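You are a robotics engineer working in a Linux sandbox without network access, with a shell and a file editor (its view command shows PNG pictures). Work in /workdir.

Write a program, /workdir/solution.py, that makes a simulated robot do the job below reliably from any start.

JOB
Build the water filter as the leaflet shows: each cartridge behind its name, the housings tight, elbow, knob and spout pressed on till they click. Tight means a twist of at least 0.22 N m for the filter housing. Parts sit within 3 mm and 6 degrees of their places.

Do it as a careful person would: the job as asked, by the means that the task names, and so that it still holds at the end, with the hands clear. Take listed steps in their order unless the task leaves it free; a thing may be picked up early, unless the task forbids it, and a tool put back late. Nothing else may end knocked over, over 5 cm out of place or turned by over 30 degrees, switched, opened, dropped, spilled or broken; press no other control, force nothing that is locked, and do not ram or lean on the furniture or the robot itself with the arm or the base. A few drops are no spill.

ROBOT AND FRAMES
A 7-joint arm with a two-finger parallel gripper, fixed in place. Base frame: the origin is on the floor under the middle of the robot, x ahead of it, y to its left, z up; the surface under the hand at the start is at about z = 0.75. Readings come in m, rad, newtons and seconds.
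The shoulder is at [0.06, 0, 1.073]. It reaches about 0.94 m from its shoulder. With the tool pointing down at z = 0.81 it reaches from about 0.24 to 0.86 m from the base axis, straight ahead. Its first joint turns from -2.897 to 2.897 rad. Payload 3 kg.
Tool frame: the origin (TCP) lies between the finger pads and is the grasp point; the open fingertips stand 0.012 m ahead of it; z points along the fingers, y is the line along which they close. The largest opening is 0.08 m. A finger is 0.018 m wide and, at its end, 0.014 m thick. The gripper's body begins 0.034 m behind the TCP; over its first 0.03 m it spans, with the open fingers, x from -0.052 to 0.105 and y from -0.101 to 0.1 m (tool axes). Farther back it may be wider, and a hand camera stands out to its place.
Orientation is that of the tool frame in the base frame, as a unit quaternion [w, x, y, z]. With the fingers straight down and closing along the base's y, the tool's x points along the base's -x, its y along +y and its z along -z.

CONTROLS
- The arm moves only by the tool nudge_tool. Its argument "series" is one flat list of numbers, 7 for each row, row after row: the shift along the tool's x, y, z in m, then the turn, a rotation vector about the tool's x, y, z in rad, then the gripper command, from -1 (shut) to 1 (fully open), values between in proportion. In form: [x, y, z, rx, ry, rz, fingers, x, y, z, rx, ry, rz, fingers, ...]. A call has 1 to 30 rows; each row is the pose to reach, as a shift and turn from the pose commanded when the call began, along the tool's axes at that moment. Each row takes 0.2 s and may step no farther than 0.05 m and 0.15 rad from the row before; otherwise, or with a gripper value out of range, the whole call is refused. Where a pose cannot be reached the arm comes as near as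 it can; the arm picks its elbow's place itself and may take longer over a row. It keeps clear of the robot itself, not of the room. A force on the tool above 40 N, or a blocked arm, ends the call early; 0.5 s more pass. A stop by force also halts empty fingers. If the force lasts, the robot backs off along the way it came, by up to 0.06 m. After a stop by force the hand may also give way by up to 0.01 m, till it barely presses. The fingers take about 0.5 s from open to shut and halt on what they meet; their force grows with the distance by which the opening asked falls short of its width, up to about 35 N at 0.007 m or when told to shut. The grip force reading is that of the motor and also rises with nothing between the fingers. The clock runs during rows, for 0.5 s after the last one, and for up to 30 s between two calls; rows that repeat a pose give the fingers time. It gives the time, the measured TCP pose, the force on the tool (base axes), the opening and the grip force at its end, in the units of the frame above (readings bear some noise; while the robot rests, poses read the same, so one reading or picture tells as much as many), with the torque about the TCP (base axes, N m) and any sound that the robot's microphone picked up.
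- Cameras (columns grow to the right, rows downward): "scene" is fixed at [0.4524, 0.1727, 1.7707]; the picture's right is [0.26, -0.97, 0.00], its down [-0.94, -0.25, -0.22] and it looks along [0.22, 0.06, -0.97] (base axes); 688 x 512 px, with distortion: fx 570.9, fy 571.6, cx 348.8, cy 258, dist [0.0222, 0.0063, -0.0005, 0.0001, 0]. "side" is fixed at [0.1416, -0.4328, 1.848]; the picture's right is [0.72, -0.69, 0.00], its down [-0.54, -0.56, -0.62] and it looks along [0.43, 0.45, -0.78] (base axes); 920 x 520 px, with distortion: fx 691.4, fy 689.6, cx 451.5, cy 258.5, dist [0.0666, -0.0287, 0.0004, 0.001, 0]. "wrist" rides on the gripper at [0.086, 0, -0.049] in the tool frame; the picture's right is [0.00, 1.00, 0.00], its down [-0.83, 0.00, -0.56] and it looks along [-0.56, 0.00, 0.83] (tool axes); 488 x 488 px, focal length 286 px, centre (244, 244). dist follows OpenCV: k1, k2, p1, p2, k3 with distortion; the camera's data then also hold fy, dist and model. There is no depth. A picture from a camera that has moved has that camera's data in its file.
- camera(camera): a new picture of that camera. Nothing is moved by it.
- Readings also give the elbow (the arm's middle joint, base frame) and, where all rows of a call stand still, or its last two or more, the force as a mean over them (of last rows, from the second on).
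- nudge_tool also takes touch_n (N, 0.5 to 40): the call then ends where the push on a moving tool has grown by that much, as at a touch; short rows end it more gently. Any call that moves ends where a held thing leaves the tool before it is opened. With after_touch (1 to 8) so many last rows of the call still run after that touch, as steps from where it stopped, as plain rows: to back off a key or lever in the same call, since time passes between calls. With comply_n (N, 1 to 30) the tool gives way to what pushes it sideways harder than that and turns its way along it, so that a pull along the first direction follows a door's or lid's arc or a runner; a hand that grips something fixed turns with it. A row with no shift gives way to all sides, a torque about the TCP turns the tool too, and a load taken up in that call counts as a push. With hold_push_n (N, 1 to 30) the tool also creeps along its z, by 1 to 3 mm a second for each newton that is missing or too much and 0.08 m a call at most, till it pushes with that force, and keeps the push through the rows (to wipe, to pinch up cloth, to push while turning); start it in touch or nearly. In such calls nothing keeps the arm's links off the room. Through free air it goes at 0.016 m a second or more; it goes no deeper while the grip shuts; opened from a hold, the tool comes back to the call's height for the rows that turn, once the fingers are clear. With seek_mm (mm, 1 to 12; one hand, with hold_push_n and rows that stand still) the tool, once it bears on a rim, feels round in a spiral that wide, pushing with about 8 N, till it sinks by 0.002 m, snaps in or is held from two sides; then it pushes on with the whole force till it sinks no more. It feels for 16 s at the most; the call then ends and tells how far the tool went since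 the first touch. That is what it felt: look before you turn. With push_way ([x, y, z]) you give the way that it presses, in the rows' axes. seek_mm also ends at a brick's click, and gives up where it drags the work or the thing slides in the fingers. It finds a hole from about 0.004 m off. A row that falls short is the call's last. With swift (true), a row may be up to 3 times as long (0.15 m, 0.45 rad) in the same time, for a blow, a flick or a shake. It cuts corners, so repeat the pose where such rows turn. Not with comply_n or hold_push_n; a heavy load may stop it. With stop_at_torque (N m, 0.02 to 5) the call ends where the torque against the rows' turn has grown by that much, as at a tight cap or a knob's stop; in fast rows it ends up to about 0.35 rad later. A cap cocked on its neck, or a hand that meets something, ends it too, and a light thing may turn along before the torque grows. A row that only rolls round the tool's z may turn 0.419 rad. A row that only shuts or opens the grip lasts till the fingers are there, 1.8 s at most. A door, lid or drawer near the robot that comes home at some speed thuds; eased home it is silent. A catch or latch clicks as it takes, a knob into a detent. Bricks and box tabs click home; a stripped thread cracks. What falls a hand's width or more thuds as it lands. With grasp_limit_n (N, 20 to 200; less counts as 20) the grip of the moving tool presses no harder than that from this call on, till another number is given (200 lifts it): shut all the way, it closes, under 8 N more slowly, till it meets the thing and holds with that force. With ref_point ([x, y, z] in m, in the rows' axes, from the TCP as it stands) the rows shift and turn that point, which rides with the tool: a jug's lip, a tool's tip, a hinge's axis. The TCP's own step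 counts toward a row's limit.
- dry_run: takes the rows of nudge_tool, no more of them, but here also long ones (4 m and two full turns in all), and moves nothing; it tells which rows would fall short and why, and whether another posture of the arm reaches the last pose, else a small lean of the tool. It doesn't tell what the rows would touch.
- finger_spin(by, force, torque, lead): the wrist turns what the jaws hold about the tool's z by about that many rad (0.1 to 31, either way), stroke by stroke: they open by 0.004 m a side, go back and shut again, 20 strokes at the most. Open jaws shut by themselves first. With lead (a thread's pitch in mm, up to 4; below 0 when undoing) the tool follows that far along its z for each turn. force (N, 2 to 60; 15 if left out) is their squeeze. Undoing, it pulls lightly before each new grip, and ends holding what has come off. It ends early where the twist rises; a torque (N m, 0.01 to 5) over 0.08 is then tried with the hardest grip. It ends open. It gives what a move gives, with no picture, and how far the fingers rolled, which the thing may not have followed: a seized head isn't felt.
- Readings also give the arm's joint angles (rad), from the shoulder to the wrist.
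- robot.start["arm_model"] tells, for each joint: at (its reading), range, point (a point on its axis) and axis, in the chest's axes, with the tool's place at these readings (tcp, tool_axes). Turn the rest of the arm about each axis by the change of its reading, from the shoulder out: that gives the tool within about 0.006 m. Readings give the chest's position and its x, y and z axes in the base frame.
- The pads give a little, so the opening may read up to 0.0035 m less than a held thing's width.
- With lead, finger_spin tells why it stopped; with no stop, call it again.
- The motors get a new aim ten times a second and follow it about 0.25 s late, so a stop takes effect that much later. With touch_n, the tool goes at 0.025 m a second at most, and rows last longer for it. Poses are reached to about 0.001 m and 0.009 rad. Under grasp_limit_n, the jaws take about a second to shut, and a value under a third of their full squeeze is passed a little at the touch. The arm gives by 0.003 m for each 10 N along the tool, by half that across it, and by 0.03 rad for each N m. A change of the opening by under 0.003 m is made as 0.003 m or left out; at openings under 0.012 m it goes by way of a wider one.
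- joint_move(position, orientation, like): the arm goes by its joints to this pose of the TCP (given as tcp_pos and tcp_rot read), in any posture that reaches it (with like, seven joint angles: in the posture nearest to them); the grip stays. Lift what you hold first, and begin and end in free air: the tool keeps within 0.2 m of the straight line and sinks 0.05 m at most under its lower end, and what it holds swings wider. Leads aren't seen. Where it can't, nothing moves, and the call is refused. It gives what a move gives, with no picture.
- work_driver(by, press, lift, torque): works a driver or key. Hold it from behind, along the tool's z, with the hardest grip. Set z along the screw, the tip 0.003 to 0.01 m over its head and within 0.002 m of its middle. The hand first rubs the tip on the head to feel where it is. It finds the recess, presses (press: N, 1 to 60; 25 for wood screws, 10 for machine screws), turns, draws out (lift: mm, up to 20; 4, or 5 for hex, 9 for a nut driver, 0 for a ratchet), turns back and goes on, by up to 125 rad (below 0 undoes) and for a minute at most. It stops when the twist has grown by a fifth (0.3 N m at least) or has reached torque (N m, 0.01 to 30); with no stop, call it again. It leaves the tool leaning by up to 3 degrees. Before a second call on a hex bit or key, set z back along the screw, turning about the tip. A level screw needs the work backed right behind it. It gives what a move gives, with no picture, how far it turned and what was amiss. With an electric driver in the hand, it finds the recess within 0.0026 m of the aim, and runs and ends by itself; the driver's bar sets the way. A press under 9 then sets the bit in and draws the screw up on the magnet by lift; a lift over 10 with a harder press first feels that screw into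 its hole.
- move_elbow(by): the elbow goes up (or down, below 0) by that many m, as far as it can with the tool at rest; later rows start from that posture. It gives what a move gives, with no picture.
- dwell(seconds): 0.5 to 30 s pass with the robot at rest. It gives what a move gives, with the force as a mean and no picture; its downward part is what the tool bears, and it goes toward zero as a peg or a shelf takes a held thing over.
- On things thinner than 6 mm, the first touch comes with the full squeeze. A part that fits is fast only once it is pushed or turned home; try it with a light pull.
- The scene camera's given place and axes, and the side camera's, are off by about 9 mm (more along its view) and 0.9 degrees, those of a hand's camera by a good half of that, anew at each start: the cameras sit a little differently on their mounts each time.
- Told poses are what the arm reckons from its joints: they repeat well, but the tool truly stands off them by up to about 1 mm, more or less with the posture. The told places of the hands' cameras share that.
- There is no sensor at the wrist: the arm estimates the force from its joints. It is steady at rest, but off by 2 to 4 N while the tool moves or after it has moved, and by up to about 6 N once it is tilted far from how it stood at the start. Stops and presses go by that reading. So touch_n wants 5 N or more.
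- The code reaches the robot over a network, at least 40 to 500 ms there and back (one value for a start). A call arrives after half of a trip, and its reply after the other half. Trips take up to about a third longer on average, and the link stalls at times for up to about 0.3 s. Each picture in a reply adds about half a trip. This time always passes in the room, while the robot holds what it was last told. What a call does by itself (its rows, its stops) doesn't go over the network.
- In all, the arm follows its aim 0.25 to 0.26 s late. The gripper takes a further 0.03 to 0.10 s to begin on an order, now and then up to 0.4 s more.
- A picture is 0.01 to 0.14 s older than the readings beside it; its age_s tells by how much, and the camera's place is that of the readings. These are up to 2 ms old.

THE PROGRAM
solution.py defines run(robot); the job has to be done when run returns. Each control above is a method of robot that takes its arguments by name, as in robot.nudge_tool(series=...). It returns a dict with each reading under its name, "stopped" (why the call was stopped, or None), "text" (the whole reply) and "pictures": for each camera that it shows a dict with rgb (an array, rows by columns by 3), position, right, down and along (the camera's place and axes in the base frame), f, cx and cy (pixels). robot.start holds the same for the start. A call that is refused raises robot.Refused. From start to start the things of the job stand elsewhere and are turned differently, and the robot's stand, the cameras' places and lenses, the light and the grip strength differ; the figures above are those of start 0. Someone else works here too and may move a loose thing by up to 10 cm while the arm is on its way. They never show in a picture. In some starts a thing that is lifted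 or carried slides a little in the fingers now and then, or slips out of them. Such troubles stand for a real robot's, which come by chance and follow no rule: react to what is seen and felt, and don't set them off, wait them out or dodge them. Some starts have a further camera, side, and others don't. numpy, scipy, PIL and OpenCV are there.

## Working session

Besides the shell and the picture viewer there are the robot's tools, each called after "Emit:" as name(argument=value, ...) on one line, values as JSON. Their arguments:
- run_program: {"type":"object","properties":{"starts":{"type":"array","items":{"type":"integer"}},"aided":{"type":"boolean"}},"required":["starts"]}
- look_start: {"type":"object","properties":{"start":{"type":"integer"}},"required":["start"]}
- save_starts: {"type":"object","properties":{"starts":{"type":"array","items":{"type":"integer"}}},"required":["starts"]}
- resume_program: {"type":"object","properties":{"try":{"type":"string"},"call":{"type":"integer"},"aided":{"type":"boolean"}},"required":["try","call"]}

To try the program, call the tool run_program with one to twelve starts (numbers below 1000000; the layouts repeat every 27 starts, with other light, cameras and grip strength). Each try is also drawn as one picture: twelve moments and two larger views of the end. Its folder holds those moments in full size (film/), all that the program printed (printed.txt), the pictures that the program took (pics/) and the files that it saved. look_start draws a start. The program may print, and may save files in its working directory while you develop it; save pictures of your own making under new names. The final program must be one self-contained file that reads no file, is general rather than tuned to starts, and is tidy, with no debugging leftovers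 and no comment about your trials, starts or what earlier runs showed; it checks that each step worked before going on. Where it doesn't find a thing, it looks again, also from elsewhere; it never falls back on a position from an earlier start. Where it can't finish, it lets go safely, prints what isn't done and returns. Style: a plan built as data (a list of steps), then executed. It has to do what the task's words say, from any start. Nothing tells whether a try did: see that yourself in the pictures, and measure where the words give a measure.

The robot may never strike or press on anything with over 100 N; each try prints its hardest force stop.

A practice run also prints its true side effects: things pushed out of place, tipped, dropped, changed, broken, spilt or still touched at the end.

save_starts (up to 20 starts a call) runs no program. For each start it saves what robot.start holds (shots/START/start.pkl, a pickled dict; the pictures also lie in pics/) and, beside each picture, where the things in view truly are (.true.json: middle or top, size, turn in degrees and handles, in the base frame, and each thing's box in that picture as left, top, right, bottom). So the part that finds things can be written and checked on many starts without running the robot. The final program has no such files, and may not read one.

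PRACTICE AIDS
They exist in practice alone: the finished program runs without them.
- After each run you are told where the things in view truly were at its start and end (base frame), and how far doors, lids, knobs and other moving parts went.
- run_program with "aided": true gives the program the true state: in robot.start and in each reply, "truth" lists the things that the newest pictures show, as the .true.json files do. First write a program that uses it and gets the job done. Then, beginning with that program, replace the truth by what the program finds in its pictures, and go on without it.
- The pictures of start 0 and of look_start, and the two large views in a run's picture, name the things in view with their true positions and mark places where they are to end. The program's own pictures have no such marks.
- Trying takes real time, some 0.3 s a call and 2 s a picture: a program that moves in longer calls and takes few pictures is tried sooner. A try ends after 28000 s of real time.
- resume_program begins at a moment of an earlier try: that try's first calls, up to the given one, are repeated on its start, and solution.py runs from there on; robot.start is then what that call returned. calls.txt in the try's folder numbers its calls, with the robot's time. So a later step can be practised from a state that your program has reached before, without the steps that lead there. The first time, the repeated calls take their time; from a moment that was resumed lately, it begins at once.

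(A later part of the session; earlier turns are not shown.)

```bash
cd /workdir; cat src/c_arm.py src/d_view.py
```

```text
# ---------------------------------------------------------------------------------------------
# Room to move: the hand's outline and a height map of the table
# ---------------------------------------------------------------------------------------------

FINGER = np.vstack([box_points((-9, 9), (0, 14), (0, 12), 4),
                    box_points((-9, 9), (0, 18), (-12, 0), 6),
                    box_points((-10, 10), (0, 27), (-34, -16), 7)])
FINGERS = np.vstack([FINGER, FINGER * [1, -1, 1]])
FINGER_SIDE = np.repeat([1.0, -1.0], len(FINGER))
HAND = np.vstack([box_points((-21, 21), (-102, 102), (-44, -34), 10),
                  box_points((-32, 32), (-104, 104), (-100, -50), 11),
                  box_points((-52, -25), (-18, 18), (-90, -39), 9),
                  box_points((72, 105), (-20, 20), (-85, -39), 9),
                  box_points((32, 72), (-14, 14), (-100, -60), 14),
                  box_points((-45, 45), (-85, 45), (-165, -100), 18)])
LINK_BALL = 0.056 * np.vstack([[-Z], circle(Z, 12), unit(circle(Z, 10) - 0.8 * Z)])


def finger_points(tools, openings):
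    """The fingers' outline for a stack of tool poses, each with its own opening."""
    apart = np.reshape(openings, (-1, 1, 1)) / 2 * FINGER_SIDE[:, None]
    return placed(tools, FINGERS) + apart * tools[:, None, :3, 1]


class Relief:
    """The highest point of things over each cell of the table, widened by several margins."""

    CELL = 2 * MM
    MARGINS = np.array([2, 4, 8, 14, 22]) * MM

    def __init__(self, points, floor=TABLE):
        self.floor, self.corner = floor, points[:, :2].min(0) - 0.03
        size = ((points[:, :2].max(0) + 0.03 - self.corner) / self.CELL).astype(int) + 1
        self.height = np.full(size, floor, np.float32)
        np.maximum.at(self.height, self.cells(points), points[:, 2])
        widths = 2 * np.round(self.MARGINS / self.CELL).astype(int) + 1
        self.widened = np.stack([
            cv2.dilate(self.height, cv2.getStructuringElement(cv2.MORPH_ELLIPSE, (width, width)))
            for width in widths])

    def cells(self, points):
        index = ((points[..., :2] - self.corner) / self.CELL).astype(np.int32)
        return tuple(np.clip(index[..., k], 0, self.height.shape[k] - 1) for k in (0, 1))

    def gap(self, points):
        """The least distance from each set of points to the relief; below zero if inside it."""
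        cells, heights = self.cells(points), points[..., 2].astype(np.float32)
        above = np.stack([(heights - layer[cells]).min(-1) for layer in self.widened], -1)
        gap = np.hypot(np.r_[0, self.MARGINS[:-1]], np.maximum(above, 0)).min(-1)
        return np.where(above[..., 0] < 0, above[..., 0], np.minimum(gap, self.MARGINS[-1]))

    def fringe(self, layer):
        """Points just outside the things, at their height."""
        cells = np.argwhere((self.widened[layer] > self.floor) & (self.widened[layer - 1] == self.floor))
        return np.c_[self.corner + (cells + 0.5) * self.CELL, self.widened[layer][tuple(cells.T)]]

    def buried(self, points):
        """The share of the points that lie inside things."""
        return (points[:, 2] < self.height[self.cells(points)] - 4 * MM).mean()

    def is_bare(self, points):
        """Whether nothing stands at or next to any of the points."""
        return (self.widened[2][self.cells(points)] <= self.floor).all()

    def lift_to_clear(self, points):
        """How far the points have to rise to pass over everything with the widest margin."""
        return float((self.widened[-1][self.cells(points)] - points[..., 2]).max()
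                     + self.MARGINS[-1])


# ---------------------------------------------------------------------------------------------
# The arm
# ---------------------------------------------------------------------------------------------

class Linkage:
    """The arm's kinematics, with the third joint kept straight."""

    REACH = 0.712
    EASY_REACH = 0.67

    def __init__(self, start):
        model = start["arm_model"]
        chest, tool = np.eye(4), np.eye(4)
        chest[:3] = np.c_[np.transpose(start["chest axes"]), start["chest position"]]
        tool[:3] = np.c_[np.transpose(model["tool_axes"]), model["tcp"]]
        self.tool = chest @ tool
        self.rest, self.limits = np.array(model["at"]), np.array(model["range"])
        self.points = placed(chest, model["point"])
        self.axes = unit(np.array(model["axis"]) @ chest[:3, :3].T)
        self.shoulder = self.points[1]
        wrist = placed(np.linalg.inv(self.tool), self.points[5:6])[0]
        self.wrist_back, self.wrist_aside = -wrist[2], length(wrist[:2])

    def azimuth(self, places):
        return np.arctan2(places[..., 1] - self.shoulder[1], places[..., 0] - self.shoulder[0])

    def radius(self, places):
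        return length((places - self.shoulder)[..., :2])

    def stretch(self, tools):
        """About how far the wrist is from the shoulder at these tool poses."""
        along = tools[..., :3, 2]
        home = self.shoulder - tools[..., :3, 3] + self.wrist_back * along
        aside = unit(home - (home * along).sum(-1, keepdims=True) * along)
        return length(home - self.wrist_aside * aside)

    def forward(self, joints):
        """Tool poses, and each joint's point and axis, for a stack of joint angles."""
        frame = np.tile(np.eye(4), (len(joints), 1, 1))
        link = frame.copy()
        points, axes = [], []
        for point, axis, angle in zip(self.points, self.axes, (joints - self.rest).T):
            points.append(frame[:, :3, :3] @ point + frame[:, :3, 3])
            axes.append(frame[:, :3, :3] @ axis)
            link[:, :3, :3] = Rotation.from_rotvec(angle[:, None] * axis).as_matrix()
            link[:, :3, 3] = point - link[:, :3, :3] @ point
            frame = frame @ link
        return frame @ self.tool, np.stack(points, 1), np.stack(axes, 1)

    def solve(self, tools, wrist=None):
        """Joint angles for tool poses, their least margin to a limit, and the forearm's outline.

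        With `wrist`, the last three joints are kept near those angles."""
        joints = np.tile([0, 0.5, 0, 1.6, 0, 1.0, 0], (len(tools), 1))
        joints[:, 0] = self.azimuth(tools[:, :3, 3])
        joints[:, 6] = joints[:, 0] - lean_and_spin(tools)[1]
        if wrist is not None:
            joints = np.c_[self.solve(tools)[0][:, :4], np.tile(wrist, (len(tools), 1))]
        for _ in range(20):
            now, points, axes = self.forward(joints)
            error = np.c_[4 * (tools - now)[:, :3, 3], turn_of(tools @ np.linalg.inv(now))]
            slopes = np.concatenate([4 * np.cross(axes, now[:, None, :3, 3] - points), axes], 2)
            slopes[:, 2] = 0
            normal = slopes @ np.swapaxes(slopes, 1, 2) + 0.003 * np.eye(7)
            joints += np.clip(np.linalg.solve(normal, slopes @ error[..., None])[..., 0], -0.4, 0.4)
            joints[:, 3] = np.maximum(joints[:, 3], 0.55)
        middle = self.limits[6].mean() if wrist is None else wrist[2]
        joints[:, 6] = middle + wrapped(joints[:, 6] - middle)
        margin = np.minimum(joints - self.limits[:, 0], self.limits[:, 1] - joints).min(1)
        margin[length(error) > 0.01] = -1
        return joints, margin, self.forearm(tools, points[:, 3], points[:, 5], axes[:, 5])

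    def forearm(self, tools, elbow, wrist, across):
        behind = tools[:, :3, 3] - self.wrist_back * tools[:, :3, 2]
        balls = [behind, (behind + wrist) / 2, wrist - 0.025 * across, wrist + 0.075 * across]
        balls += [wrist + share * (elbow - wrist) + aside * across
                  for share, aside in ((0.15, 0.06), (0.3, 0.04), (0.5, 0.0))]
        return (np.stack(balls, 1)[:, :, None] + LINK_BALL).reshape(len(tools), -1, 3)

    def course(self, first, last, joints):
        """Poses round the shoulder from one to another, turned as the joints turn evenly."""
        shares = np.linspace(0, 1, 80)[:, None]
        ends = np.vstack([self.solve(first[None], joints[4:])[0], self.solve(last[None])[0]])
        tools = self.forward(ends[0] + shares * (ends[1] - ends[0]))[0]
        misses = [turn_of(between(tools[k], end)) for k, end in ((0, first), (-1, last))]
        tools[:, :3, :3] @= Rotation.from_rotvec((1 - shares) * misses[0] + shares * misses[1]).as_matrix()
        places = np.array([first[:3, 3], last[:3, 3]])
        ends = np.c_[self.azimuth(places), self.radius(places), places[:, 2]]
        azimuths, radii, heights = (ends[0] + shares * (ends[1] - ends[0])).T
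        tools[:, :3, 3] = np.c_[self.shoulder[0] + radii * np.cos(azimuths),
                                self.shoulder[1] + radii * np.sin(azimuths), heights]
        steps = between(tools[:-1], tools[1:])
        strides = np.maximum(length(steps[:, :3, 3]) / 0.04, length(turn_of(steps)) / 0.09)
        return some(tools, int(strides.sum()) + 2)


def lean_and_spin(tools):
    """Splits tool poses into a lean (a level rotation vector) and a spin about the vertical."""
    x, y, z, w = Rotation.from_matrix((tools @ DOWNWARD)[..., :3, :3]).as_quat().T
    spin = 2 * np.arctan2(z, w)
    lean = Rotation.from_quat(np.transpose([x, y, z, w])) * Rotation.from_rotvec(
        -np.multiply.outer(spin, Z))
    return lean.as_rotvec(), spin


GIVE = 0.3 * MM  # by which the arm gives way to each newton


class Arm:
    """Moves the tool, and keeps the newest readings."""

    def __init__(self, robot):
        self.robot = robot
        self.linkage = Linkage(robot.start)
        self.opening, self.clicked = robot.start["gripper_width"], False
        self.note(robot.start)

    def note(self, reading):
        self.reading = reading
        self.pose = pose_of(reading["tcp_pos"],
                            Rotation.from_quat(np.roll(reading["tcp_rot"], -1)).as_rotvec())
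        self.width = reading["gripper_width"]
        self.force = np.array(reading["wrist_force"])
        for sound in re.findall("click|snap|pop", str(reading.get("heard", ""))):
            self.clicked = sound != "pop"
        return reading["stopped"]

    def follow(self, poses, **options):
        """Runs through the poses, one row each. Returns why it was stopped, if it was."""
        grip = float(np.clip(self.opening / 0.04 - 1, -1, 1))
        origin, poses = self.pose, list(poses)
        while poses:
            rows, last = [], origin
            while poses and len(rows) < 30 and (not rows or length(rows[-1][3:6]) < 2.2):
                last = poses.pop(0)
                step = between(origin, last)
                rows.append(np.r_[step[:3, 3], turn_of(step), grip])
            series = np.concatenate(rows).tolist()
            stopped = self.note(self.robot.nudge_tool(series=series, **options))
            if stopped and "left the tool" in stopped:
                raise Mishap("the part slipped from the fingers")
            if stopped or "out of reach" in self.reading["text"]:
                return stopped or "out of reach"
            origin = last
        return None

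    @staticmethod
    def line(first, last, stride):
        """Rows from one pose straight to another."""
        way, turn = (last - first)[:3, 3], turn_of(between(first, last))
        count = max(1, int(np.ceil(max(length(way) / stride, length(turn) / 0.1))))
        return [shifted(first, share * way) @ pose_of(turn=share * turn)
                for share in np.arange(1, count + 1) / count]

    def move(self, goal, stride=0.015, **options):
        return self.follow(self.line(self.pose, goal, stride), **options)

    def move_freely(self, goal, stride=0.015):
        """A straight move through free air that ends right at the goal."""
        self.expect_free(self.move(goal, stride))
        self.settle(goal)

    def feel(self, goal, force=8.0):
        """Moves gently toward the goal until something is met. Returns how much way is left."""
        left = np.inf
        for _ in range(3):
            stopped = self.move(goal, 0.005, touch_n=force)
            before, left = left, length((goal - self.pose)[:3, 3])
            if not stopped or before - left < 1 * MM:
                break
        return left

    def push_down(self, force, seek=0.0):
        """Pushes down with a force, after feeling for a hole `seek` far round; then eases off."""
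        idle, down = self.force[2], self.pose[:3, :3].T @ -Z
        self.follow([self.pose] * 10, hold_push_n=force, push_way=down.tolist(),
                    **({"seek_mm": seek / MM} if seek else {}))
        for _ in range(3):
            if self.force[2] - idle > 9:
                self.follow([shifted(self.pose, (self.force[2] - idle - 6) * GIVE * Z)] * 3)

    def settle(self, goal):
        if length((goal - self.pose)[:3, 3]) > 0.6 * MM:
            self.expect_free(self.move(goal))

    @staticmethod
    def expect_free(stopped):
        if stopped:
            raise Mishap(f"a move was cut short ({stopped})")

    def set_fingers(self, opening):
        """Opens or shuts the fingers and waits for them; 0 shuts with full force."""
        self.opening = opening
        self.follow([self.pose] * 3)

    def within_reach(self, tool):
        """The pose, drawn toward the shoulder as far as the arm's length demands."""
        while self.linkage.stretch(tool) > Linkage.REACH:
            tool = shifted(tool, -2 * MM * heading(self.linkage.azimuth(tool[:3, 3])))
        return tool

    def raise_elbow(self):
        """Brings the elbow back up if it has drifted aside."""
        if abs(self.reading["joint angles"][2]) > 0.5:
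            with suppress(self.robot.Refused):
                self.note(self.robot.move_elbow(by=0.15))

    def travel(self, goal, relief, load=np.empty((0, 3))):
        """Goes up, across and down to the goal, with a load (tool frame) clear of the relief."""
        self.raise_elbow()
        ends, level = (self.pose, goal), max(self.pose[2, 3], goal[2, 3])
        for _ in range(3):
            first, last = (self.within_reach(shifted(end, (level - end[2, 3]) * Z)) for end in ends)
            across = self.linkage.course(first, last, self.reading["joint angles"])
            across = np.array([self.within_reach(tool) for tool in across])
            outline = np.concatenate([placed(across, np.vstack([HAND, load])),
                                      finger_points(across, max(self.width, self.opening)),
                                      self.linkage.solve(across)[2]], 1)
            lift = max(relief.lift_to_clear(outline), 0)
            across[:, 2, 3] += lift
            level += lift
            if lift < 5 * MM:
                break
        across = [self.within_reach(tool) for tool in across]
        rows = self.upright_line(self.pose, across[0]) + across[:1]
        for before, after in zip(across, across[1:]):
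            rows += self.line(before, after, 0.045)
        rows += across[-1:] * 2 + self.upright_line(goal, across[-1])[-2::-1] + [goal] * 2
        self.expect_free(self.follow(rows))
        self.settle(goal)

    def upright_line(self, low, high):
        """Rows from a low pose to one above it, which stay plumb as long as the reach allows."""
        rows = [low]
        for rise in spread(0, high[2, 3] - low[2, 3], 0.025)[1:]:
            rows += self.line(rows[-1], self.within_reach(shifted(low, rise * Z)), 0.03)
        return rows[1:] + self.line(rows[-1], high, 0.03)


# ---------------------------------------------------------------------------------------------
# Pictures, and what a shape should look like in them
# ---------------------------------------------------------------------------------------------

class Body(NamedTuple):
    """A shape at a pose."""
    shape: Shape
    pose: np.ndarray


def skins(bodies):
    return np.vstack([np.empty((0, 3))] + [placed(pose, shape.skin) for shape, pose in bodies])


class Mount:
    """What is known of a camera's errors: its offset from the told pose, and the room's light."""

    def __init__(self):
        self.offset = np.eye(4)
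        self.cast = np.zeros(2)

    def balance(self, views):
        """Takes the colour cast from the green boards."""
        hues = np.vstack([view.hues()[view.colours["green"] > 0.5] for view in views])
        if len(hues) > 500:
            self.cast = np.median(hues, 0) - [0, 0.19]
        for view in views:
            del view.colours


def soft(value, threshold, width):
    return 0.5 + 0.5 * np.tanh((value - threshold) / width)


class View:
    """One picture with its camera, its colours and its edges."""

    def __init__(self, picture, mount, fingers=()):
        self.mount = mount
        self.told = pose_of(picture["position"], Rotation.from_matrix(
            np.c_[picture["right"], picture["down"], picture["along"]]).as_rotvec())
        self.focal = picture["f"]
        self.centre = np.array([picture["cx"], picture["cy"]]) - 0.5
        self.rgb = np.asarray(picture["rgb"], np.uint8)
        level = np.log(self.blurred(0.7) + 20)
        grey = level.mean(2, keepdims=True)
        self.tone = grey + 2 * (level - grey)
        self.fingers = fingers
        self.masked_for, self.mask = None, None

    def blurred(self, width):
        return cv2.GaussianBlur(np.float32(self.rgb), (0, 0), width)

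    @property
    def open(self):
        """The part of the picture that the fingers and the border leave free."""
        if self.masked_for is not self.mount.offset:
            self.masked_for, self.mask = self.mount.offset, np.zeros(self.rgb.shape[:2], np.uint8)
            self.mask[3:-3, 3:-3] = 1
            for finger in self.fingers:
                outline = cv2.convexHull(self.project(finger).astype(np.int32))
                cv2.fillConvexPoly(self.mask, outline, 0)
                cv2.polylines(self.mask, [outline], True, 0, 7)
        return self.mask

    def hues(self):
        """Red over blue, and green over both, as logarithms."""
        red, green, blue = cv2.split(np.log(self.blurred(1.0) + 5))
        return np.dstack([red - blue, green - (red + blue) / 2])

    def nearby(self, values, weights, reach):
        """The weighted mean of values about each pixel."""
        weights = np.float32(weights * self.open + 1e-4)
        sums = cv2.resize(np.dstack([values * weights, weights]), None, fx=0.125, fy=0.125,
                          interpolation=cv2.INTER_AREA)
        sums = cv2.GaussianBlur(sums, (0, 0), reach / 8) + 0.02 * cv2.GaussianBlur(sums, (0, 0), reach / 2)
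        return cv2.resize(sums[..., 0] / sums[..., 1], self.open.shape[::-1])

    @cached_property
    def colours(self):
        """For each named colour, how well each pixel agrees with it."""
        hues, smooth = self.hues(), self.blurred(1.0)
        warmth, greenness = cv2.split(hues - np.float32(self.mount.cast))
        glare = soft(smooth[..., 0], 243, 4)
        blue = soft(-warmth, 0.28, 0.12)
        green = soft(greenness, 0.12, 0.04) * (1 - blue) * (1 - soft(warmth, 0.3, 0.1)) * (1 - glare)
        wood = soft(warmth, 0.32, 0.03) * soft(-warmth, -0.6, 0.05) * soft(greenness, 0.02, 0.02)
        shade = np.maximum(self.nearby(warmth - 0.41 * wood / (wood + green + 1e-6), wood + green, 24), -0.04)
        warm = np.maximum(soft(warmth - shade, 0.21, 0.06), glare * soft(hues[..., 0], 0.06, 0.03))
        red = soft(warmth, 0.19, 0.06) * soft(-greenness, 0.08, 0.05)
        orange = soft(warmth, 0.7, 0.2) * (1 - red) * soft(-greenness, -0.22, 0.05)
        grit = warm * (1 - red) * (1 - green)
        wood = grit * (1 - soft(warmth - shade, 0.66, 0.1))
        grey = (1 - blue) * (1 - warm) * (1 - green) * (1 - red)
        brightness = np.log(smooth.mean(2) + 5)
        pale = soft(brightness - self.nearby(brightness, green + wood, 16), 0.27, 0.15)
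        backdrop = np.log(cv2.medianBlur(np.uint8(smooth), 41) + np.float32(5))
        striking = soft(abs(np.log(smooth + 5) - backdrop).max(2), 0.2, 0.08) * (1 - blue) * (1 - red)
        colours = {"blue": blue, "green": green, "red": red, "orange": orange, "grit": grit,
                   "wood": wood, "grey": grey, "white": grey * (0.4 + 0.6 * pale),
                   "black": grey * (1 - 0.9 * pale), "chrome": np.maximum(0.7 * grey, striking)}
        return {name: np.float16(colour) for name, colour in colours.items()}

    @cached_property
    def grain(self):
        """The edges as complex numbers: their strength, and twice their direction."""
        rise = cv2.Sobel(self.tone, -1, 1, 0) / 8 + 1j * cv2.Sobel(self.tone, -1, 0, 1) / 8
        grain = -(rise ** 2).sum(2) / ((abs(rise) ** 2).sum(2) + 0.06 ** 2)
        return ndimage.gaussian_filter(grain, 0.7).astype(np.complex64)

    @property
    def camera(self):
        return self.told @ self.mount.offset

    @property
    def eye(self):
        return self.camera[:3, 3]

    def project(self, points):
        camera = self.camera
        local = (points - camera[:3, 3]) @ camera[:3, :3]
        return self.centre + self.focal * local[..., :2] / np.maximum(local[..., 2:], 1e-3)

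    def onto_level(self, pixels, height):
        rays = np.c_[(pixels - self.centre) / self.focal, np.ones(len(pixels))]
        rays = rays @ self.camera[:3, :3].T
        return self.eye + rays * (height - self.eye[2]) / np.minimum(rays[:, 2:], -1e-3)

    def index(self, pixels):
        """Where pixels lie in a flattened picture; those outside it go to its closed border."""
        rows, columns = self.rgb.shape[:2]
        return (np.clip(pixels[..., 1] + 0.5, 0, rows - 1).astype(np.int32) * columns
                + np.clip(pixels[..., 0] + 0.5, 0, columns - 1).astype(np.int32))

    def cover(self, points):
        """Which pixels are taken up by surfaces, given as dense points."""
        covered = np.zeros(self.rgb.shape[:2], np.uint8)
        covered.ravel()[self.index(self.project(points))] = 1
        return cv2.morphologyEx(covered, cv2.MORPH_CLOSE, np.ones((5, 5), np.uint8))

    def shows(self, points):
        return self.open.ravel()[self.index(self.project(points))] > 0

    def takes_in(self, body):
        """Whether some of the body shows from near enough to be of use."""
        points = placed(body.pose, some(body.shape.skin, 30))
        return (self.shows(points) & (length(points - self.eye) < 0.56)).any()

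    def directions(self, points, tangents):
        """Pixels of points, and the picture's unit vectors along their tangents."""
        pixels = self.project(points)
        return pixels, unit(self.project(points + 1e-4 * tangents) - pixels)


def contour(body, eye):
    """Points and tangents of a body's rims and of its sides as seen from the eye."""
    shape = body.shape
    centres, axes, radii = shape.sides[:, :3], shape.sides[:, 3:6], shape.sides[:, 6:]
    toward = placed(np.linalg.inv(body.pose), eye[None]) - centres
    toward -= (toward * axes).sum(1, keepdims=True) * axes
    near = np.minimum(radii / (length(toward)[:, None] + 1e-9), 1)
    toward = unit(toward)
    aside = np.cross(axes, toward) * np.sqrt(1 - near ** 2)
    points = np.vstack([shape.rims[:, :3], centres + radii * (near * toward + aside),
                        centres + radii * (near * toward - aside)])
    return placed(body.pose, points), np.vstack([shape.rims[:, 3:], axes, axes]) @ body.pose[:3, :3].T


def hidden(points, eye, bodies):
    """Which points lie behind or inside the bodies."""
    covered = np.zeros(len(points), bool)
    sight = eye - points
    for shape, pose in bodies:
        middle = placed(pose, shape.middle[None])
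        near = length(np.cross(middle - points, unit(sight))) < shape.size
        near &= ~covered
        if not near.any():
            continue
        start, way = (points[near] - pose[:3, 3]) @ pose[:3, :3], sight[near] @ pose[:3, :3] + 1e-9
        ends, axes, spans, radii = (shape.solids[:, :3], shape.solids[:, 3:6],
                                    shape.solids[:, 6], shape.solids[:, 7] - 0.3 * MM)
        along, climb = start @ axes.T - (ends * axes).sum(1), way @ axes.T + 1e-12
        a = (way ** 2).sum(1)[:, None] - climb ** 2 + 1e-12
        b = (start * way).sum(1)[:, None] - way @ ends.T - along * climb
        c = ((start[:, None] - ends) ** 2).sum(2) - along ** 2 - radii ** 2
        root = np.sqrt(np.maximum(b * b - a * c, 0))
        low, high = (0.1 * MM - along) / climb, (spans - 0.1 * MM - along) / climb
        enter = np.maximum((-b - root) / a, np.minimum(low, high))
        leave = np.minimum((-b + root) / a, np.maximum(low, high))
        hit = (np.minimum(leave, 1) > np.maximum(enter, 0)).any(1)
        if shape.slab is not None:
            corner = shape.slab - 0.035 * shape.slab[2]
            low, high = (corner * [-1, -1, 0] - start) / way, (corner - start) / way
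            hit |= np.maximum(low, high).min(1) > np.maximum(np.minimum(low, high).max(1), 0)
        covered[near] = hit
    return covered


# ---------------------------------------------------------------------------------------------
# Fitting shapes to edges
# ---------------------------------------------------------------------------------------------

class Guess:
    """A body, and how far it may shift and turn along a pivot's axes."""

    def __init__(self, body, pivot, doubt):
        self.start, self.pivot, self.doubt = body, pivot, np.array(doubt, float)
        self.change = np.zeros(6)
        self.support = 0.0

    @property
    def pose(self):
        change = pose_of(self.change[:3], self.change[3:])
        return self.pivot @ change @ between(self.pivot, self.start.pose)

    @property
    def body(self):
        return Body(self.start.shape, self.pose)


def edges_across(view, pixels, along, steps):
    """How surely there is an edge at each step across each contour point."""
    across = along[:, ::-1] * [-1, 1]
    line = pixels[:, None] + steps[:, None] * across[:, None]
    rise = sum(side * cv2.remap(view.tone, np.float32(line + (side * 0.6 * across + k * along)[:, None]),
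                                None, cv2.INTER_LINEAR, borderMode=cv2.BORDER_REPLICATE)
               for side in (-1, 1) for k in (-1.2, 0, 1.2))
    strength = length(rise) / 3
    peak = np.zeros_like(strength)
    peak[:, 1:-1] = (strength[:, 1:-1] >= strength[:, :-2]) & (strength[:, 1:-1] > strength[:, 2:])
    return peak * strength ** 2 / (strength ** 2 + 0.08 ** 2)


def fit(views, guesses, others=(), blur=4.0, mount=None):
    """Moves the guesses, and the camera's mount if given, until their contours lie on edges."""
    doubts = [guess.doubt for guess in guesses] + [[6 * MM] * 3 + [0.7 * DEG] * 3] * bool(mount)
    stiffness = np.concatenate(doubts) ** -2.0
    for blur in [b for b in (8, 6, 4, 3, 2, 1.5, 1, 0.8, 0.8) if b <= blur]:
        steps = np.arange(-3 * blur - 1, 3 * blur + 1.01, 0.25)
        moving = [guess.body for guess in guesses]
        slopes, edges, owners = [], [], []
        for view in views:
            for number, (guess, body) in enumerate(zip(guesses, moving)):
                if not view.takes_in(body):
                    continue
                points, tangents = contour(body, view.eye)
                keep = view.shows(points)
                keep[keep] = ~hidden(points[keep], view.eye, [*others, *moving])
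                if not keep.any():
                    continue
                points, camera = points[keep], view.camera
                pixels, along = view.directions(points, tangents[keep])
                local, across = (points - view.eye) @ camera[:3, :3], along[:, ::-1] * [-1, 1]
                pull = np.c_[across, -(across * local[:, :2]).sum(1) / local[:, 2]]
                pull *= view.focal / local[:, 2:]
                own = pull @ camera[:3, :3].T @ guess.pivot[:3, :3]
                lever = (points - guess.pivot[:3, 3]) @ guess.pivot[:3, :3] - guess.change[:3]
                slope = np.zeros((len(points), len(stiffness)))
                slope[:, 6 * number:6 * number + 6] = np.c_[own, np.cross(lever, own)]
                if mount:
                    slope[:, -6:] = -np.c_[pull, np.cross(local, pull)]
                slopes.append(slope)
                edges.append(edges_across(view, pixels, along, steps))
                owners.append(np.full(len(points), number))
        if not slopes:
            return
        slopes, edges, owners = map(np.concatenate, (slopes, edges, owners))
        state = np.concatenate([guess.change for guess in guesses] + (
            [mount.offset[:3, 3], turn_of(mount.offset)] if mount else []))
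        step = np.zeros(len(state))
        for _ in range(10):
            weights = edges * np.exp(-0.5 * ((steps - (slopes @ step)[:, None]) / blur) ** 2)
            total = weights.sum(1)
            trust = total / (total + 0.15)
            weighted = slopes.T * trust / (2 * blur ** 2)
            certainty = weighted @ slopes + np.diag(stiffness)
            step = np.linalg.solve(certainty, weighted @ (weights @ steps / (total + 1e-9))
                                   - stiffness * state)
        state += step
        for number, guess in enumerate(guesses):
            guess.change, mine = state[6 * number:6 * number + 6], owners == number
            guess.support = float(np.minimum(total[mine], 1).mean()) if mine.any() else 0.0
        if mount:
            mount.offset = pose_of(state[-6:-3], state[-3:])


def support(views, body, others=()):
    """How well a body's edges are borne out just where it is."""
    guess = Guess(body, body.pose, [1e-6] * 6)
    fit(views, [guess], others, blur=0.8)
    return guess.support
```

```bash
cd /workdir; cat src/f_bench.py src/g_route.py
```

```text
# ---------------------------------------------------------------------------------------------
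# The table as the robot knows it
# ---------------------------------------------------------------------------------------------

@dataclass(eq=False)
class Thing:
    """`pose` is where it was last seen, and `found` whether it is believed to be there still."""
    name: str
    kind: Kind
    pose: np.ndarray = None
    found: bool = False

    @property
    def body(self):
        return Body(self.kind.shape, self.pose)

    @property
    def middle(self):
        return placed(self.pose, self.kind.shape.middle[None])[0]

    @property
    def outline(self):
        return placed(self.pose, self.kind.shape.outline)

    def spans(self, places, margin=0.0):
        """Which places lie over its slab."""
        local = placed(np.linalg.inv(self.pose), places)
        return (abs(local[:, :2]) < self.kind.shape.slab[:2] + margin).all(1)

    def guess(self, slack=8 * MM):
        """That it rests about where it was last seen."""
        rise, tilt = self.kind.play
        turn = 1e-4 if self.kind.spins_freely(self.pose) else slack / self.kind.shape.size
        return Guess(self.body, pose_of(self.middle), [slack, slack, rise, tilt, tilt, turn])


CAMERA = np.array([0.086, 0, -0.049])
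SIGHT = unit(np.array([-0.36, 0, 0.93]))


def sightings():
    """Tool poses at the origin that look down on a place from all sides, at several slants."""
    downs = [-Z] + [np.sin(slant) * heading(side) - np.cos(slant) * Z
                    for slant in (18 * DEG, 34 * DEG) for side in np.arange(0, 360, 45) * DEG]
    tools = []
    for upright_tool in SPINS[::2] @ DOWNWARD:
        sight = upright_tool[:3, :3] @ SIGHT
        tools += [turned(unit(np.cross(sight, down)), np.arccos(min(sight @ down, 1))) @ upright_tool
                  for down in downs]
    return np.array(tools)


SIGHTINGS = sightings()


class Bench:
    """Looks at the table and keeps track of everything on it."""

    def __init__(self, robot, parts):
        self.robot, self.arm, self.mount = robot, Arm(robot), Mount()
        self.base, self.loose = Thing("base", BASE), list(parts)
        self.boards = [Thing("board", BOARD), Thing("board", BOARD)]
        self.tray, self.holders = None, []
        self.held, self.grip, self.tried = None, None, []
        self.heaps, self.clear = np.empty((2, 0, 3))
        self.fence = np.array([[1, 0, -2.0]])

    # What is known ---------------------------------------------------------------------------

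    def things(self, *without):
        return [thing for thing in (self.base, *self.loose, *self.boards)
                if thing.found and thing not in without]

    @property
    def in_hand(self):
        """The pose of what the hand holds, in the tool's frame."""
        return np.linalg.inv(self.grip.tool)

    def bodies(self, *without):
        if self.held:
            self.held.pose = self.arm.pose @ self.in_hand
        return [thing.body for thing in self.things(*without)]

    def load(self):
        """The outline of what the hand holds, in the tool's frame."""
        return placed(self.in_hand, self.held.kind.shape.outline) if self.held else np.empty((0, 3))

    def relief(self, *without, heaps=True, wary=True):
        """The height map. A wary one is high everywhere while anything is unaccounted for."""
        points = [skins(self.bodies(self.held, *without)), [[0.5, 0, TABLE]], *[self.heaps] * heaps]
        complete = all(thing.found for thing in (self.base, *self.loose))
        return Relief(np.vstack(points), TABLE + 0.19 if wary and not complete else TABLE)

    def indoors(self, outlines, margin=0.04):
        """Which outlines stay over the table as far as it was seen; beyond it there may be walls."""
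        return (outlines[..., :2] @ self.fence[:, :2].T + self.fence[:, 2]).max((-1, -2)) < -margin

    def join_to_base(self, thing, seat):
        self.loose.remove(thing)
        self.base.kind = replace(self.base.kind,
                                 shape=self.base.kind.shape.joined(thing.kind.shape, seat))

    # Looking ---------------------------------------------------------------------------------

    def go(self, tool):
        self.arm.travel(tool, self.relief(), self.load())

    def snap(self):
        fingers = finger_points(self.arm.pose[None], self.arm.width)[0]
        picture = self.robot.camera(camera="wrist")["pictures"]["wrist"]
        return View(picture, self.mount, np.split(fingers, 2))

    def look_at(self, points, distance, earlier=(), subject=None, roll=None):
        """A view of the points from a free and easy place, and from a new side if possible.

        `roll` asks for a spin of the hand, from the one that has the camera toward the robot."""
        linkage, target = self.arm.linkage, (points.min(0) + points.max(0)) / 2
        tools = np.tile(SIGHTINGS, (3, 1, 1))
        distances = distance + np.repeat([0, 0.06, 0.14], len(SIGHTINGS))
        sights = tools[:, :3, :3] @ SIGHT
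        eyes = target - distances[:, None] * sights
        tools[:, :3, 3] = eyes - tools[:, :3, :3] @ CAMERA
        joints, margins, forearms = linkage.solve(tools)
        outlines = np.concatenate([placed(tools, np.vstack([HAND[::3], self.load()])), forearms,
                                   finger_points(tools, self.arm.width)[:, ::3]], 1)
        leans, spins = lean_and_spin(tools)
        costs = (20 * (distances - distance) + 2 * length(leans) ** 2
                 + 0.3 * abs(joints[:, 6] - self.arm.reading["joint angles"][6])
                 + 60 * np.maximum(linkage.stretch(tools) - Linkage.EASY_REACH, 0)
                 + 100 * (margins < 0.15) + 1000 * (self.relief().gap(outlines) < 20 * MM)
                 + 1000 * ~self.indoors(outlines[:, ::5]))
        if roll is not None:
            costs += 2 * wrapped(spins - linkage.azimuth(target) - roll) ** 2
        for view in earlier:
            costs += 5 * np.exp(-(length(unit(target - view.eye) - sights) / 0.45) ** 2)
        others, best = self.bodies(subject, self.held), np.argsort(costs)[:60]
        costs = costs[best] + [12 * hidden(some(points, 60), eyes[k], others).mean() for k in best]
        if costs.min() >= 1000:
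            raise Mishap("there is no room to look from")
        self.go(self.arm.within_reach(tools[best[np.argmin(costs)]]))
        return self.snap()

    def look_at_thing(self, thing, earlier=(), roll=None):
        return self.look_at(thing.outline, 0.25 + 0.35 * thing.kind.shape.size, earlier, thing, roll)

    def evidence(self, views, thing, on_base=False):
        """What the views say about one thing, given all the others."""
        if thing in self.boards:
            known = skins(board.body for board in self.boards if board.found and board is not thing)
            return [Evidence(view, known) for view in views]
        if not on_base or self.base not in self.things(thing):
            return [Evidence(view, skins(self.bodies(thing, *self.boards))) for view in views]
        base, flat = skins([self.base.body]), self.base.kind.shape.skin[:, 2] == PLATE_TOP * MM
        known = np.vstack([skins(self.bodies(thing, self.base, *self.boards)), base[~flat]])
        return [Evidence(view, known, base[flat]) for view in views]

    def evidence_at(self, views, thing):
        """What the views say about a thing about the place where it is believed to be."""
        on_base = self.base.found and self.base.spans(thing.middle[None], 0.02)[0]
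        return self.evidence(views, thing, on_base)

    def likeness(self, thing, views):
        return likeness(self.evidence_at(views, thing), thing.body)

    def merit(self, thing, guess, evidence, lenience=1.0):
        """How good a fit of the thing is; zero if it cannot be the thing."""
        shape, score = thing.kind.shape, likeness(evidence, guess.body)
        if score < lenience * thing.kind.likely:
            return 0.0
        if shape.slab is None and (guess.support < lenience * 0.42 or self.relief(
                thing, heaps=False, wary=False).buried(placed(guess.pose, shape.outline)) > 0.3):
            return 0.0
        return score + 0.5 * guess.support

    def refine(self, thing, views, slack=8 * MM, blur=4.0):
        """Fits a thing to the views."""
        guess = thing.guess(slack)
        fit(views, [guess], self.bodies(thing), blur)
        self.rest(thing, guess.pose)
        return guess

    def rest(self, thing, pose):
        """Gives a thing a pose, raised by as much as a part would stick in the table or a board."""
        points = placed(pose, thing.kind.shape.skin)
        floor = np.full(len(points), TABLE)
        for board in self.things(self.base, *self.loose):
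            floor[board.spans(points, -4 * MM)] = TABLE + board.kind.shape.slab[2]
        sunk = np.clip((floor - points[:, 2]).max(), 0, 4 * MM)
        thing.pose = shifted(pose, sunk * Z) if thing in self.loose else pose

    def support(self, thing, views):
        return support(views, thing.body, self.bodies(thing))

    # Finding things --------------------------------------------------------------------------

    def grounds(self, thing, on_base, allowed):
        """The heights at which a thing may rest, each with a test of the places that it spans."""
        slabs = [slab for slab in ([self.base] if on_base else self.boards)
                 if slab.found and thing.kind.shape.slab is None]

        def on_table(places):
            return allowed(places) & ~np.any([slab.spans(places, -0.03) for slab in slabs], 0)

        return [(TABLE, on_table)] * (not on_base) + [
            (TABLE + slab.kind.shape.slab[2],
             lambda places, slab=slab: allowed(places) & slab.spans(places, 0.03)) for slab in slabs]

    def search(self, thing, views, near=None, within=0.2):
        """The pose at which the views show a thing best, if they show it, and its merit."""
        def allowed(places):
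            inside = abs(self.arm.linkage.radius(places) - 0.6) < 0.37
            return inside if near is None else inside & (length((places - near)[:, :2]) < within)

        kind, others = thing.kind, self.bodies(thing)
        best, most = None, 0.0
        for on_base in (False, True):
            grounds = self.grounds(thing, on_base, allowed)
            if grounds and best is None:
                evidence = self.evidence(views, thing, on_base)
                for pose in candidates(evidence, kind, grounds, 5):
                    guess = replace(thing, pose=pose).guess(3 * kind.spacing)
                    fit(views, [guess], others, blur=kind.spacing / (0.75 * MM))
                    merit = self.merit(thing, guess, evidence)
                    if merit > most:
                        best, most = guess.pose, merit
        return best, most

    def spot(self, thing, views, near=None):
        """Takes a thing's pose from the views, and tells whether they show it."""
        pose, _ = self.search(thing, views, near)
        thing.found = pose is not None
        if thing.found:
            thing.pose = pose
        return thing.found

    def find(self, thing):
        """Looks for a thing about its last place, and then all over the table."""
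        thing.found, views = False, []
        if thing.pose is not None:
            near = np.r_[thing.middle[:2], TABLE + 0.02]
            for _ in range(4):
                views.append(self.look_at(near + 0.08 * circle(Z, 20), 0.34, views))
                if len(views) > 1 and self.spot(thing, views, near):
                    return views
        for depth in (0.0, -0.2, 0.12):
            views += self.sweep(depth, 0.3)
            if self.spot(thing, views):
                return views
        raise Mishap(f"the {thing.name} is nowhere to be seen")

    def find_missing(self):
        for thing in (self.base, *self.loose):
            if not thing.found:
                self.find(thing)

    def locate(self, thing):
        """Makes sure of a thing and its neighbours with a fresh look; returns views that show it."""
        for _ in range(4):
            self.find_missing()
            views = [self.look_at_thing(thing)]
            if not thing.kind.round:
                views.append(self.look_at_thing(thing, views))
            if not self.has_stayed(thing, views):
                views = self.find(thing)[-2:]
                views.append(self.look_at_thing(thing, views))
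                thing.found = self.has_stayed(thing, views)
            self.review(views[-1], thing)
            if all(each.found for each in (self.base, *self.loose)):
                return views
        raise Mishap(f"the {thing.name} could not be made out")

    def has_stayed(self, thing, views):
        """Whether the views show a thing about where it was. Its pose is brought up to date."""
        before, guess = thing.middle, self.refine(thing, views, 4 * MM)
        merit = self.merit(thing, guess, self.evidence_at(views, thing), lenience=0.85)
        rival, rival_merit = self.search(thing, views, before, 0.15)
        if rival_merit > merit + 0.04:
            self.rest(thing, rival)
        return max(merit, rival_merit) > 0 and length(thing.middle - before) < 0.02

    def review(self, view, *without):
        """Notices which things in plain sight are no longer where they were."""
        for thing in self.things(self.held, *self.boards, *without):
            points = thing.outline
            plain = view.shows(points) & ~hidden(points, view.eye, self.bodies(thing))
            if plain.mean() > 0.6 and length(thing.middle - view.eye) < 0.45:
                if self.likeness(thing, [view]) < 0.75 * thing.kind.likely:
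                    thing.found = False

    # Getting to know the table ---------------------------------------------------------------

    def work_area(self):
        """Places on the table where the fixed camera sees the green of the boards."""
        for camera in ("scene", "side"):
            if camera in self.robot.start["pictures"]:
                view = View(self.robot.start["pictures"][camera], Mount())
                red, green, blue = cv2.split(np.log(view.blurred(2) + 8))
                mask = ndimage.binary_opening(green - np.maximum(red, blue) > 0.05, iterations=3)
                places = view.onto_level(np.argwhere(mask)[:, ::-1], TABLE)
                places = places[self.arm.linkage.radius(places) < 1.0]
                if len(places) > 300:
                    return places
        return np.array([0.6 * heading(angle) + TABLE * Z for angle in spread(-0.9, 0.9, 0.1)])

    def sweep(self, depth=0.0, wider=0.0):
        """Views along a line across the work area, `depth` beyond its middle."""
        linkage, places = self.arm.linkage, self.work_area()
        low, high = np.percentile(linkage.azimuth(places), [3, 97])
        ahead, foot = (low + high) / 2, np.r_[linkage.shoulder[:2], TABLE]
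        depth += np.percentile((places - foot) @ heading(ahead), [3, 97]).mean() + 0.04
        views = []
        for azimuth in spread(low + 0.12 - wider, high - 0.12 + wider, 0.17 / depth):
            target = foot + min(depth / np.cos(min(abs(azimuth - ahead), 1.0)), 0.85) * heading(azimuth)
            tool = turned(Z, (ahead + azimuth) / 2) @ turned(Y, 0.25) @ DOWNWARD
            sight = unit(SIGHT - 0.22 * X)
            tool = self.arm.within_reach(shifted(tool, target - tool[:3, :3] @ (CAMERA + 0.4 * sight)))
            if self.indoors(placed(tool, HAND)):
                self.go(tool)
                views.append(self.snap())
        return views

    def map_table(self, views):
        """Notes where the table ends, where it is clear, and heaps for what else lies on it."""
        axis, known = np.arange(-1.2, 1.2, 0.01), skins(self.bodies(*self.boards))
        cells = lattice(axis, axis, [TABLE])
        seen, ground = np.zeros((2, len(cells)))
        for view in views:
            close = length(cells - view.eye) < 0.62
            evidence, where = Evidence(view, known), view.index(view.project(cells[close]))
            seen[close] += evidence.free[where]
            ground[close] += evidence.colour("ground")[where]
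        bare, covered = (np.reshape(mask, (len(axis), -1)) for mask in (
            ground > 0.35 * seen, (seen > 0) & (ground <= 0.35 * seen)))
        areas = ndimage.label(ndimage.binary_opening(bare, iterations=2))[0].ravel()
        sizes = np.bincount(areas)
        table = cells[(areas > 0) & (sizes[areas] > 0.2 * sizes[1:].max(initial=0))]
        self.fence = ConvexHull(np.vstack([table, 0.35 * circle(Z, 12)])[:, :2]).equations
        covered = ndimage.binary_opening(covered, iterations=1)
        inward = 0.01 * ndimage.distance_transform_edt(~bare).ravel()
        heaps = (cells + np.minimum(1.5 * inward, 0.27)[:, None] * Z)[
            covered.ravel() & (self.arm.linkage.radius(cells) > 0.45) & self.indoors(cells[:, None], -0.01)]
        self.heaps = (heaps[:, None] + lattice(*[spread(-4 * MM, 4 * MM, 4 * MM)] * 2, [0])).reshape(-1, 3)
        self.clear = cells[ndimage.binary_erosion(bare, iterations=6).ravel()]

    def calibrate(self):
        """Learns the camera's offset by fitting the base to views from all round."""
        for _ in range(3):
            views = []
            for roll in (1.5, 0, -1.5, -2.7):
                views.append(self.look_at_thing(self.base, views, roll))
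            if self.spot(self.base, views[-2:]):
                guess = self.base.guess(15 * MM)
                fit(views, [guess], blur=8, mount=self.mount)
                self.base.pose = guess.pose
                if min(self.support(self.base, [view]) for view in views) > 0.3:
                    return views
                self.mount.offset = np.eye(4)
            else:
                self.find(self.base)
        raise Mishap("the base could not be made out from close by")

    def note_holders(self):
        """The housings' board has two holders along the side that the housings leave free."""
        housings = [thing.middle for thing in self.things() if thing.kind is HOUSING]
        boards = [board for board in self.boards
                  if housings and board.found and board.spans(np.array(housings)).sum() > 1]
        if boards:
            self.tray = tray = boards[0]
            row, robot = placed(np.linalg.inv(tray.pose), [np.median(housings, 0), self.arm.linkage.shoulder])
            self.holders = [pose_of(np.multiply(at, [-np.sign(robot[0]), -np.sign(row[1]), 1]) * MM)
                            for at in HOLDERS]
            for holder in self.holders:
                tray.kind = replace(tray.kind, shape=tray.kind.shape.joined(HOLDER, holder))

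    def survey(self):
        """Finds the base, the boards and the parts."""
        wide = self.sweep()
        self.mount.balance(wide)
        self.map_table(wide)
        if not self.spot(self.base, wide):
            wide = self.find(self.base)
        around, close = self.calibrate(), []
        for board in self.boards:
            if self.spot(board, wide + around):
                for roll in (-1.5, 1.5):
                    close.append(self.look_at(board.outline + 0.03 * Z, 0.33, close[-1:], board, roll))
        for thing in sorted(self.loose, key=lambda thing: (thing.kind.stemmed, -thing.kind.shape.size * thing.kind.round)):
            self.spot(thing, close + wide)
        self.note_holders()
        things = self.things()
        guesses = [thing.guess() for thing in things]
        fit(around + close, guesses, blur=2, mount=self.mount)
        for thing, guess in zip(things, guesses):
            thing.pose = guess.pose
        self.map_table(wide + around + close)
        for thing in self.loose:
            if thing.kind.stemmed:
                self.locate(thing)
        return True


# ---------------------------------------------------------------------------------------------
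# Choosing grips, and stops on the way where one grip cannot do
# ---------------------------------------------------------------------------------------------

BACK_OUT = pose_of(-0.04 * Z)
REGRIP_COST = 8.0
REPEAT_COST = 5.0
DEAD_END_COST = 200.0


class Place(NamedTuple):
    """A pose on a carrier (None: the table), and the depth by which a part goes into it."""
    carrier: Thing
    local: np.ndarray
    depth: float = 0.0

    @property
    def pose(self):
        return self.local if self.carrier is None else self.carrier.pose @ self.local


class Room:
    """Rates tool poses by the room about the hand and the arm, and by how easily they are reached."""

    def __init__(self, bench, *without):
        self.bench, self.linkage = bench, bench.arm.linkage
        self.firm, self.heaped = bench.relief(*without, heaps=False), bench.relief(*without)

    def costs(self, tools, openings):
        """Infinite where the tool cannot stand, or cannot back out along the fingers."""
        costs = np.full(len(tools), np.inf)
        tilts = np.arccos(np.clip(-tools[:, 2, 2], -1, 1))
        stretch = np.maximum(self.linkage.stretch(tools), self.linkage.stretch(tools @ BACK_OUT))
        worth = np.flatnonzero((tilts < 68 * DEG) & (abs(tools[:, 2, 1]) < 0.24) & (stretch < Linkage.REACH))
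        for batch in np.array_split(worth, 1 + len(worth) // 300):
            if len(batch):
                costs[batch] = self.crowding(tools[batch], openings[batch])
        for tried in self.bench.tried:
            change = (tools - tried)[:, :3] / [0.4, 0.4, 0.4, 0.02]
            costs += REPEAT_COST * np.exp(-(change ** 2).sum((1, 2)))
        return (costs + 1.5 * tilts ** 2 + 10 * tools[:, 2, 1] ** 2
                + 100 * np.maximum(stretch - Linkage.EASY_REACH, 0))

    def crowding(self, tools, openings):
        costs = np.full(len(tools), np.inf)
        fingers, hand = finger_points(tools, openings), placed(tools, HAND)
        scraping = np.maximum(0.5 * MM - self.firm.gap(fingers), 0)
        free = np.flatnonzero(scraping < 2 * MM)
        free = free[self.firm.gap(hand[free]) > 3 * MM]
        if len(free):
            _, margins, forearms = self.linkage.solve(tools[free])
            back = BACK_OUT[2, 3] * tools[free, None, :3, 2]
            fingers, body = fingers[free], np.concatenate([hand[free], forearms], 1)
            near = np.minimum(self.firm.gap(fingers + 5 * MM * Z), self.firm.gap(fingers + back / 2))
            wide = np.minimum(self.firm.gap(body), self.firm.gap(body + back))
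            wide = np.minimum(wide, self.firm.gap(fingers + back) + 2 * MM)
            sound = (margins > 0.08) & (wide > 3 * MM) & self.bench.indoors(body[:, ::7] + back, 0.02)
            brushing = np.maximum(6 * MM - self.heaped.gap(body), 0)
            costs[free[sound]] = (8 * np.exp(-np.maximum(near, -MM) / (2.5 * MM))
                                  + 12 * np.exp(-np.maximum(wide, 0) / (4 * MM))
                                  + 150 * brushing + 10 * np.maximum(0.35 - margins, 0))[sound]
        return costs + 8 * scraping / MM

    def rate(self, kind, poses):
        """For a part at each pose: the cost of each grip, and its best spin about its own axis."""
        spins = SPINS if kind.round else SPINS[:1]
        holds, _, openings, _ = (np.array(column)[:, None] for column in zip(*kind.grips))
        tools = np.array(poses)[:, None, None] @ spins @ holds
        costs = self.costs(tools.reshape(-1, 4, 4), np.broadcast_to(openings, tools.shape[:3]).ravel())
        costs = costs.reshape(tools.shape[:3])
        return costs.min(2), spins[costs.argmin(2)]


class Route:
    """The cheapest way of a part to its place, with up to three stops to change the grip."""

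    def __init__(self, bench, thing, goal):
        self.bench, self.thing, self.kind, self.goal = bench, thing, thing.kind, goal
        if bench.held is thing:
            self.kind = replace(self.kind, grips=[bench.grip, *self.kind.grips])
        self.room = Room(bench, thing)
        self.own = np.array([grip.cost for grip in self.kind.grips])
        (direct,), (self.goal_spins,) = self.room.rate(self.kind, [goal.pose])
        self.direct = direct + self.own

    def stops(self):
        """Places to leave the part at, each with the pose that it then rests in."""
        bench, kind, stops = self.bench, self.kind, []
        if kind.stemmed:
            for holder in bench.holders:
                places = [Place(bench.tray, holder @ pose_of(2 * MM * Z) @ spin, 14 * MM) for spin in SPINS]
                stops += [(place, place.pose) for place in places]
        spot = self.free_spot()
        for rest in kind.rests[kind.stemmed:3] if spot is not None else ():
            for yaw in SPINS[:1] if kind.spins_freely(rest) else SPINS[::2]:
                for tilt in (0, -30 * DEG, 30 * DEG) if kind.squat else (0,):
                    poses = [yaw @ rest @ turned(Y, angle) for angle in (tilt, 0)]
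                    left, lying_pose = (shifted(pose, spot - self.footing(pose)) for pose in poses)
                    stops.append((Place(None, left), lying_pose))
        outline = kind.shape.outline
        return [(place, rests) for place, rests in stops
                if self.room.firm.gap(placed(place.pose, outline) + (place.depth + 2 * MM) * Z) > 0]

    def footing(self, pose):
        """The point under the part's middle, level with its lowest point."""
        points = placed(pose, self.kind.shape.skin)
        return np.r_[points[:, :2].mean(0), points[:, 2].min()]

    def free_spot(self):
        """A bare place on the table, within easy reach and far from everything."""
        bench, cells = self.bench, self.bench.clear
        if not len(cells):
            return None
        others = np.vstack([some(bench.heaps, 500) if len(bench.heaps) else bench.heaps,
                            *(thing.outline for thing in bench.things(self.thing))])
        room = KDTree(others[:, :2]).query(cells[:, :2])[0]
        return cells[np.argmax(np.minimum(room, 0.13) - 0.5 * abs(bench.arm.linkage.radius(cells) - 0.45))]

    @cached_property
    def detour(self):
        """For each grip: the cost by way of the best stop, and that stop."""
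        stops = self.stops()
        if not stops:
            return np.full(len(self.own), np.inf), [None] * len(self.own)
        leaving, spins = self.room.rate(self.kind, [place.pose for place, _ in stops])
        taking, settled = leaving.copy(), [k for k, (place, rests) in enumerate(stops)
                                           if not np.allclose(place.pose, rests)]
        if settled:
            taking[settled] = self.room.rate(self.kind, [stops[k][1] for k in settled])[0]
            leaving[settled] += 3
        onward = self.direct
        for _ in range(3):
            rest_of_way = np.minimum((taking + onward).min(1, keepdims=True), DEAD_END_COST)
            costs = leaving + rest_of_way + REGRIP_COST + self.own
            onward = np.minimum(self.direct, costs.min(0))
        return costs.min(0), [stops[k][0]._replace(local=stops[k][0].local @ spins[k, grip])
                              for grip, k in enumerate(costs.argmin(0))]

    def first_grip(self):
        """The grip to take the part with, if there is one."""
        (costs,), (spins,) = self.room.rate(self.kind, [self.thing.pose])
        totals = costs + self.direct
        if totals.min() > costs.min() + REGRIP_COST + 2 and np.isfinite(costs).any():
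            totals = np.minimum(totals, costs + self.detour[0])
        if totals.min() > DEAD_END_COST:
            return None
        best = int(np.argmin(totals))
        grip = self.kind.grips[best]
        return grip._replace(tool=spins[best] @ grip.tool)

    def destination(self, give_up=False):
        """Where to go with the part as it is held: to the goal or, giving that up, to a stop."""
        direct = np.inf if give_up else self.direct[0]
        if direct > REGRIP_COST + 2 and self.detour[0][0] < direct:
            return self.detour[1][0]
        if not np.isfinite(direct):
            raise Mishap("there is no room to put it down")
        return self.goal._replace(local=self.goal.local @ self.goal_spins[0])
```

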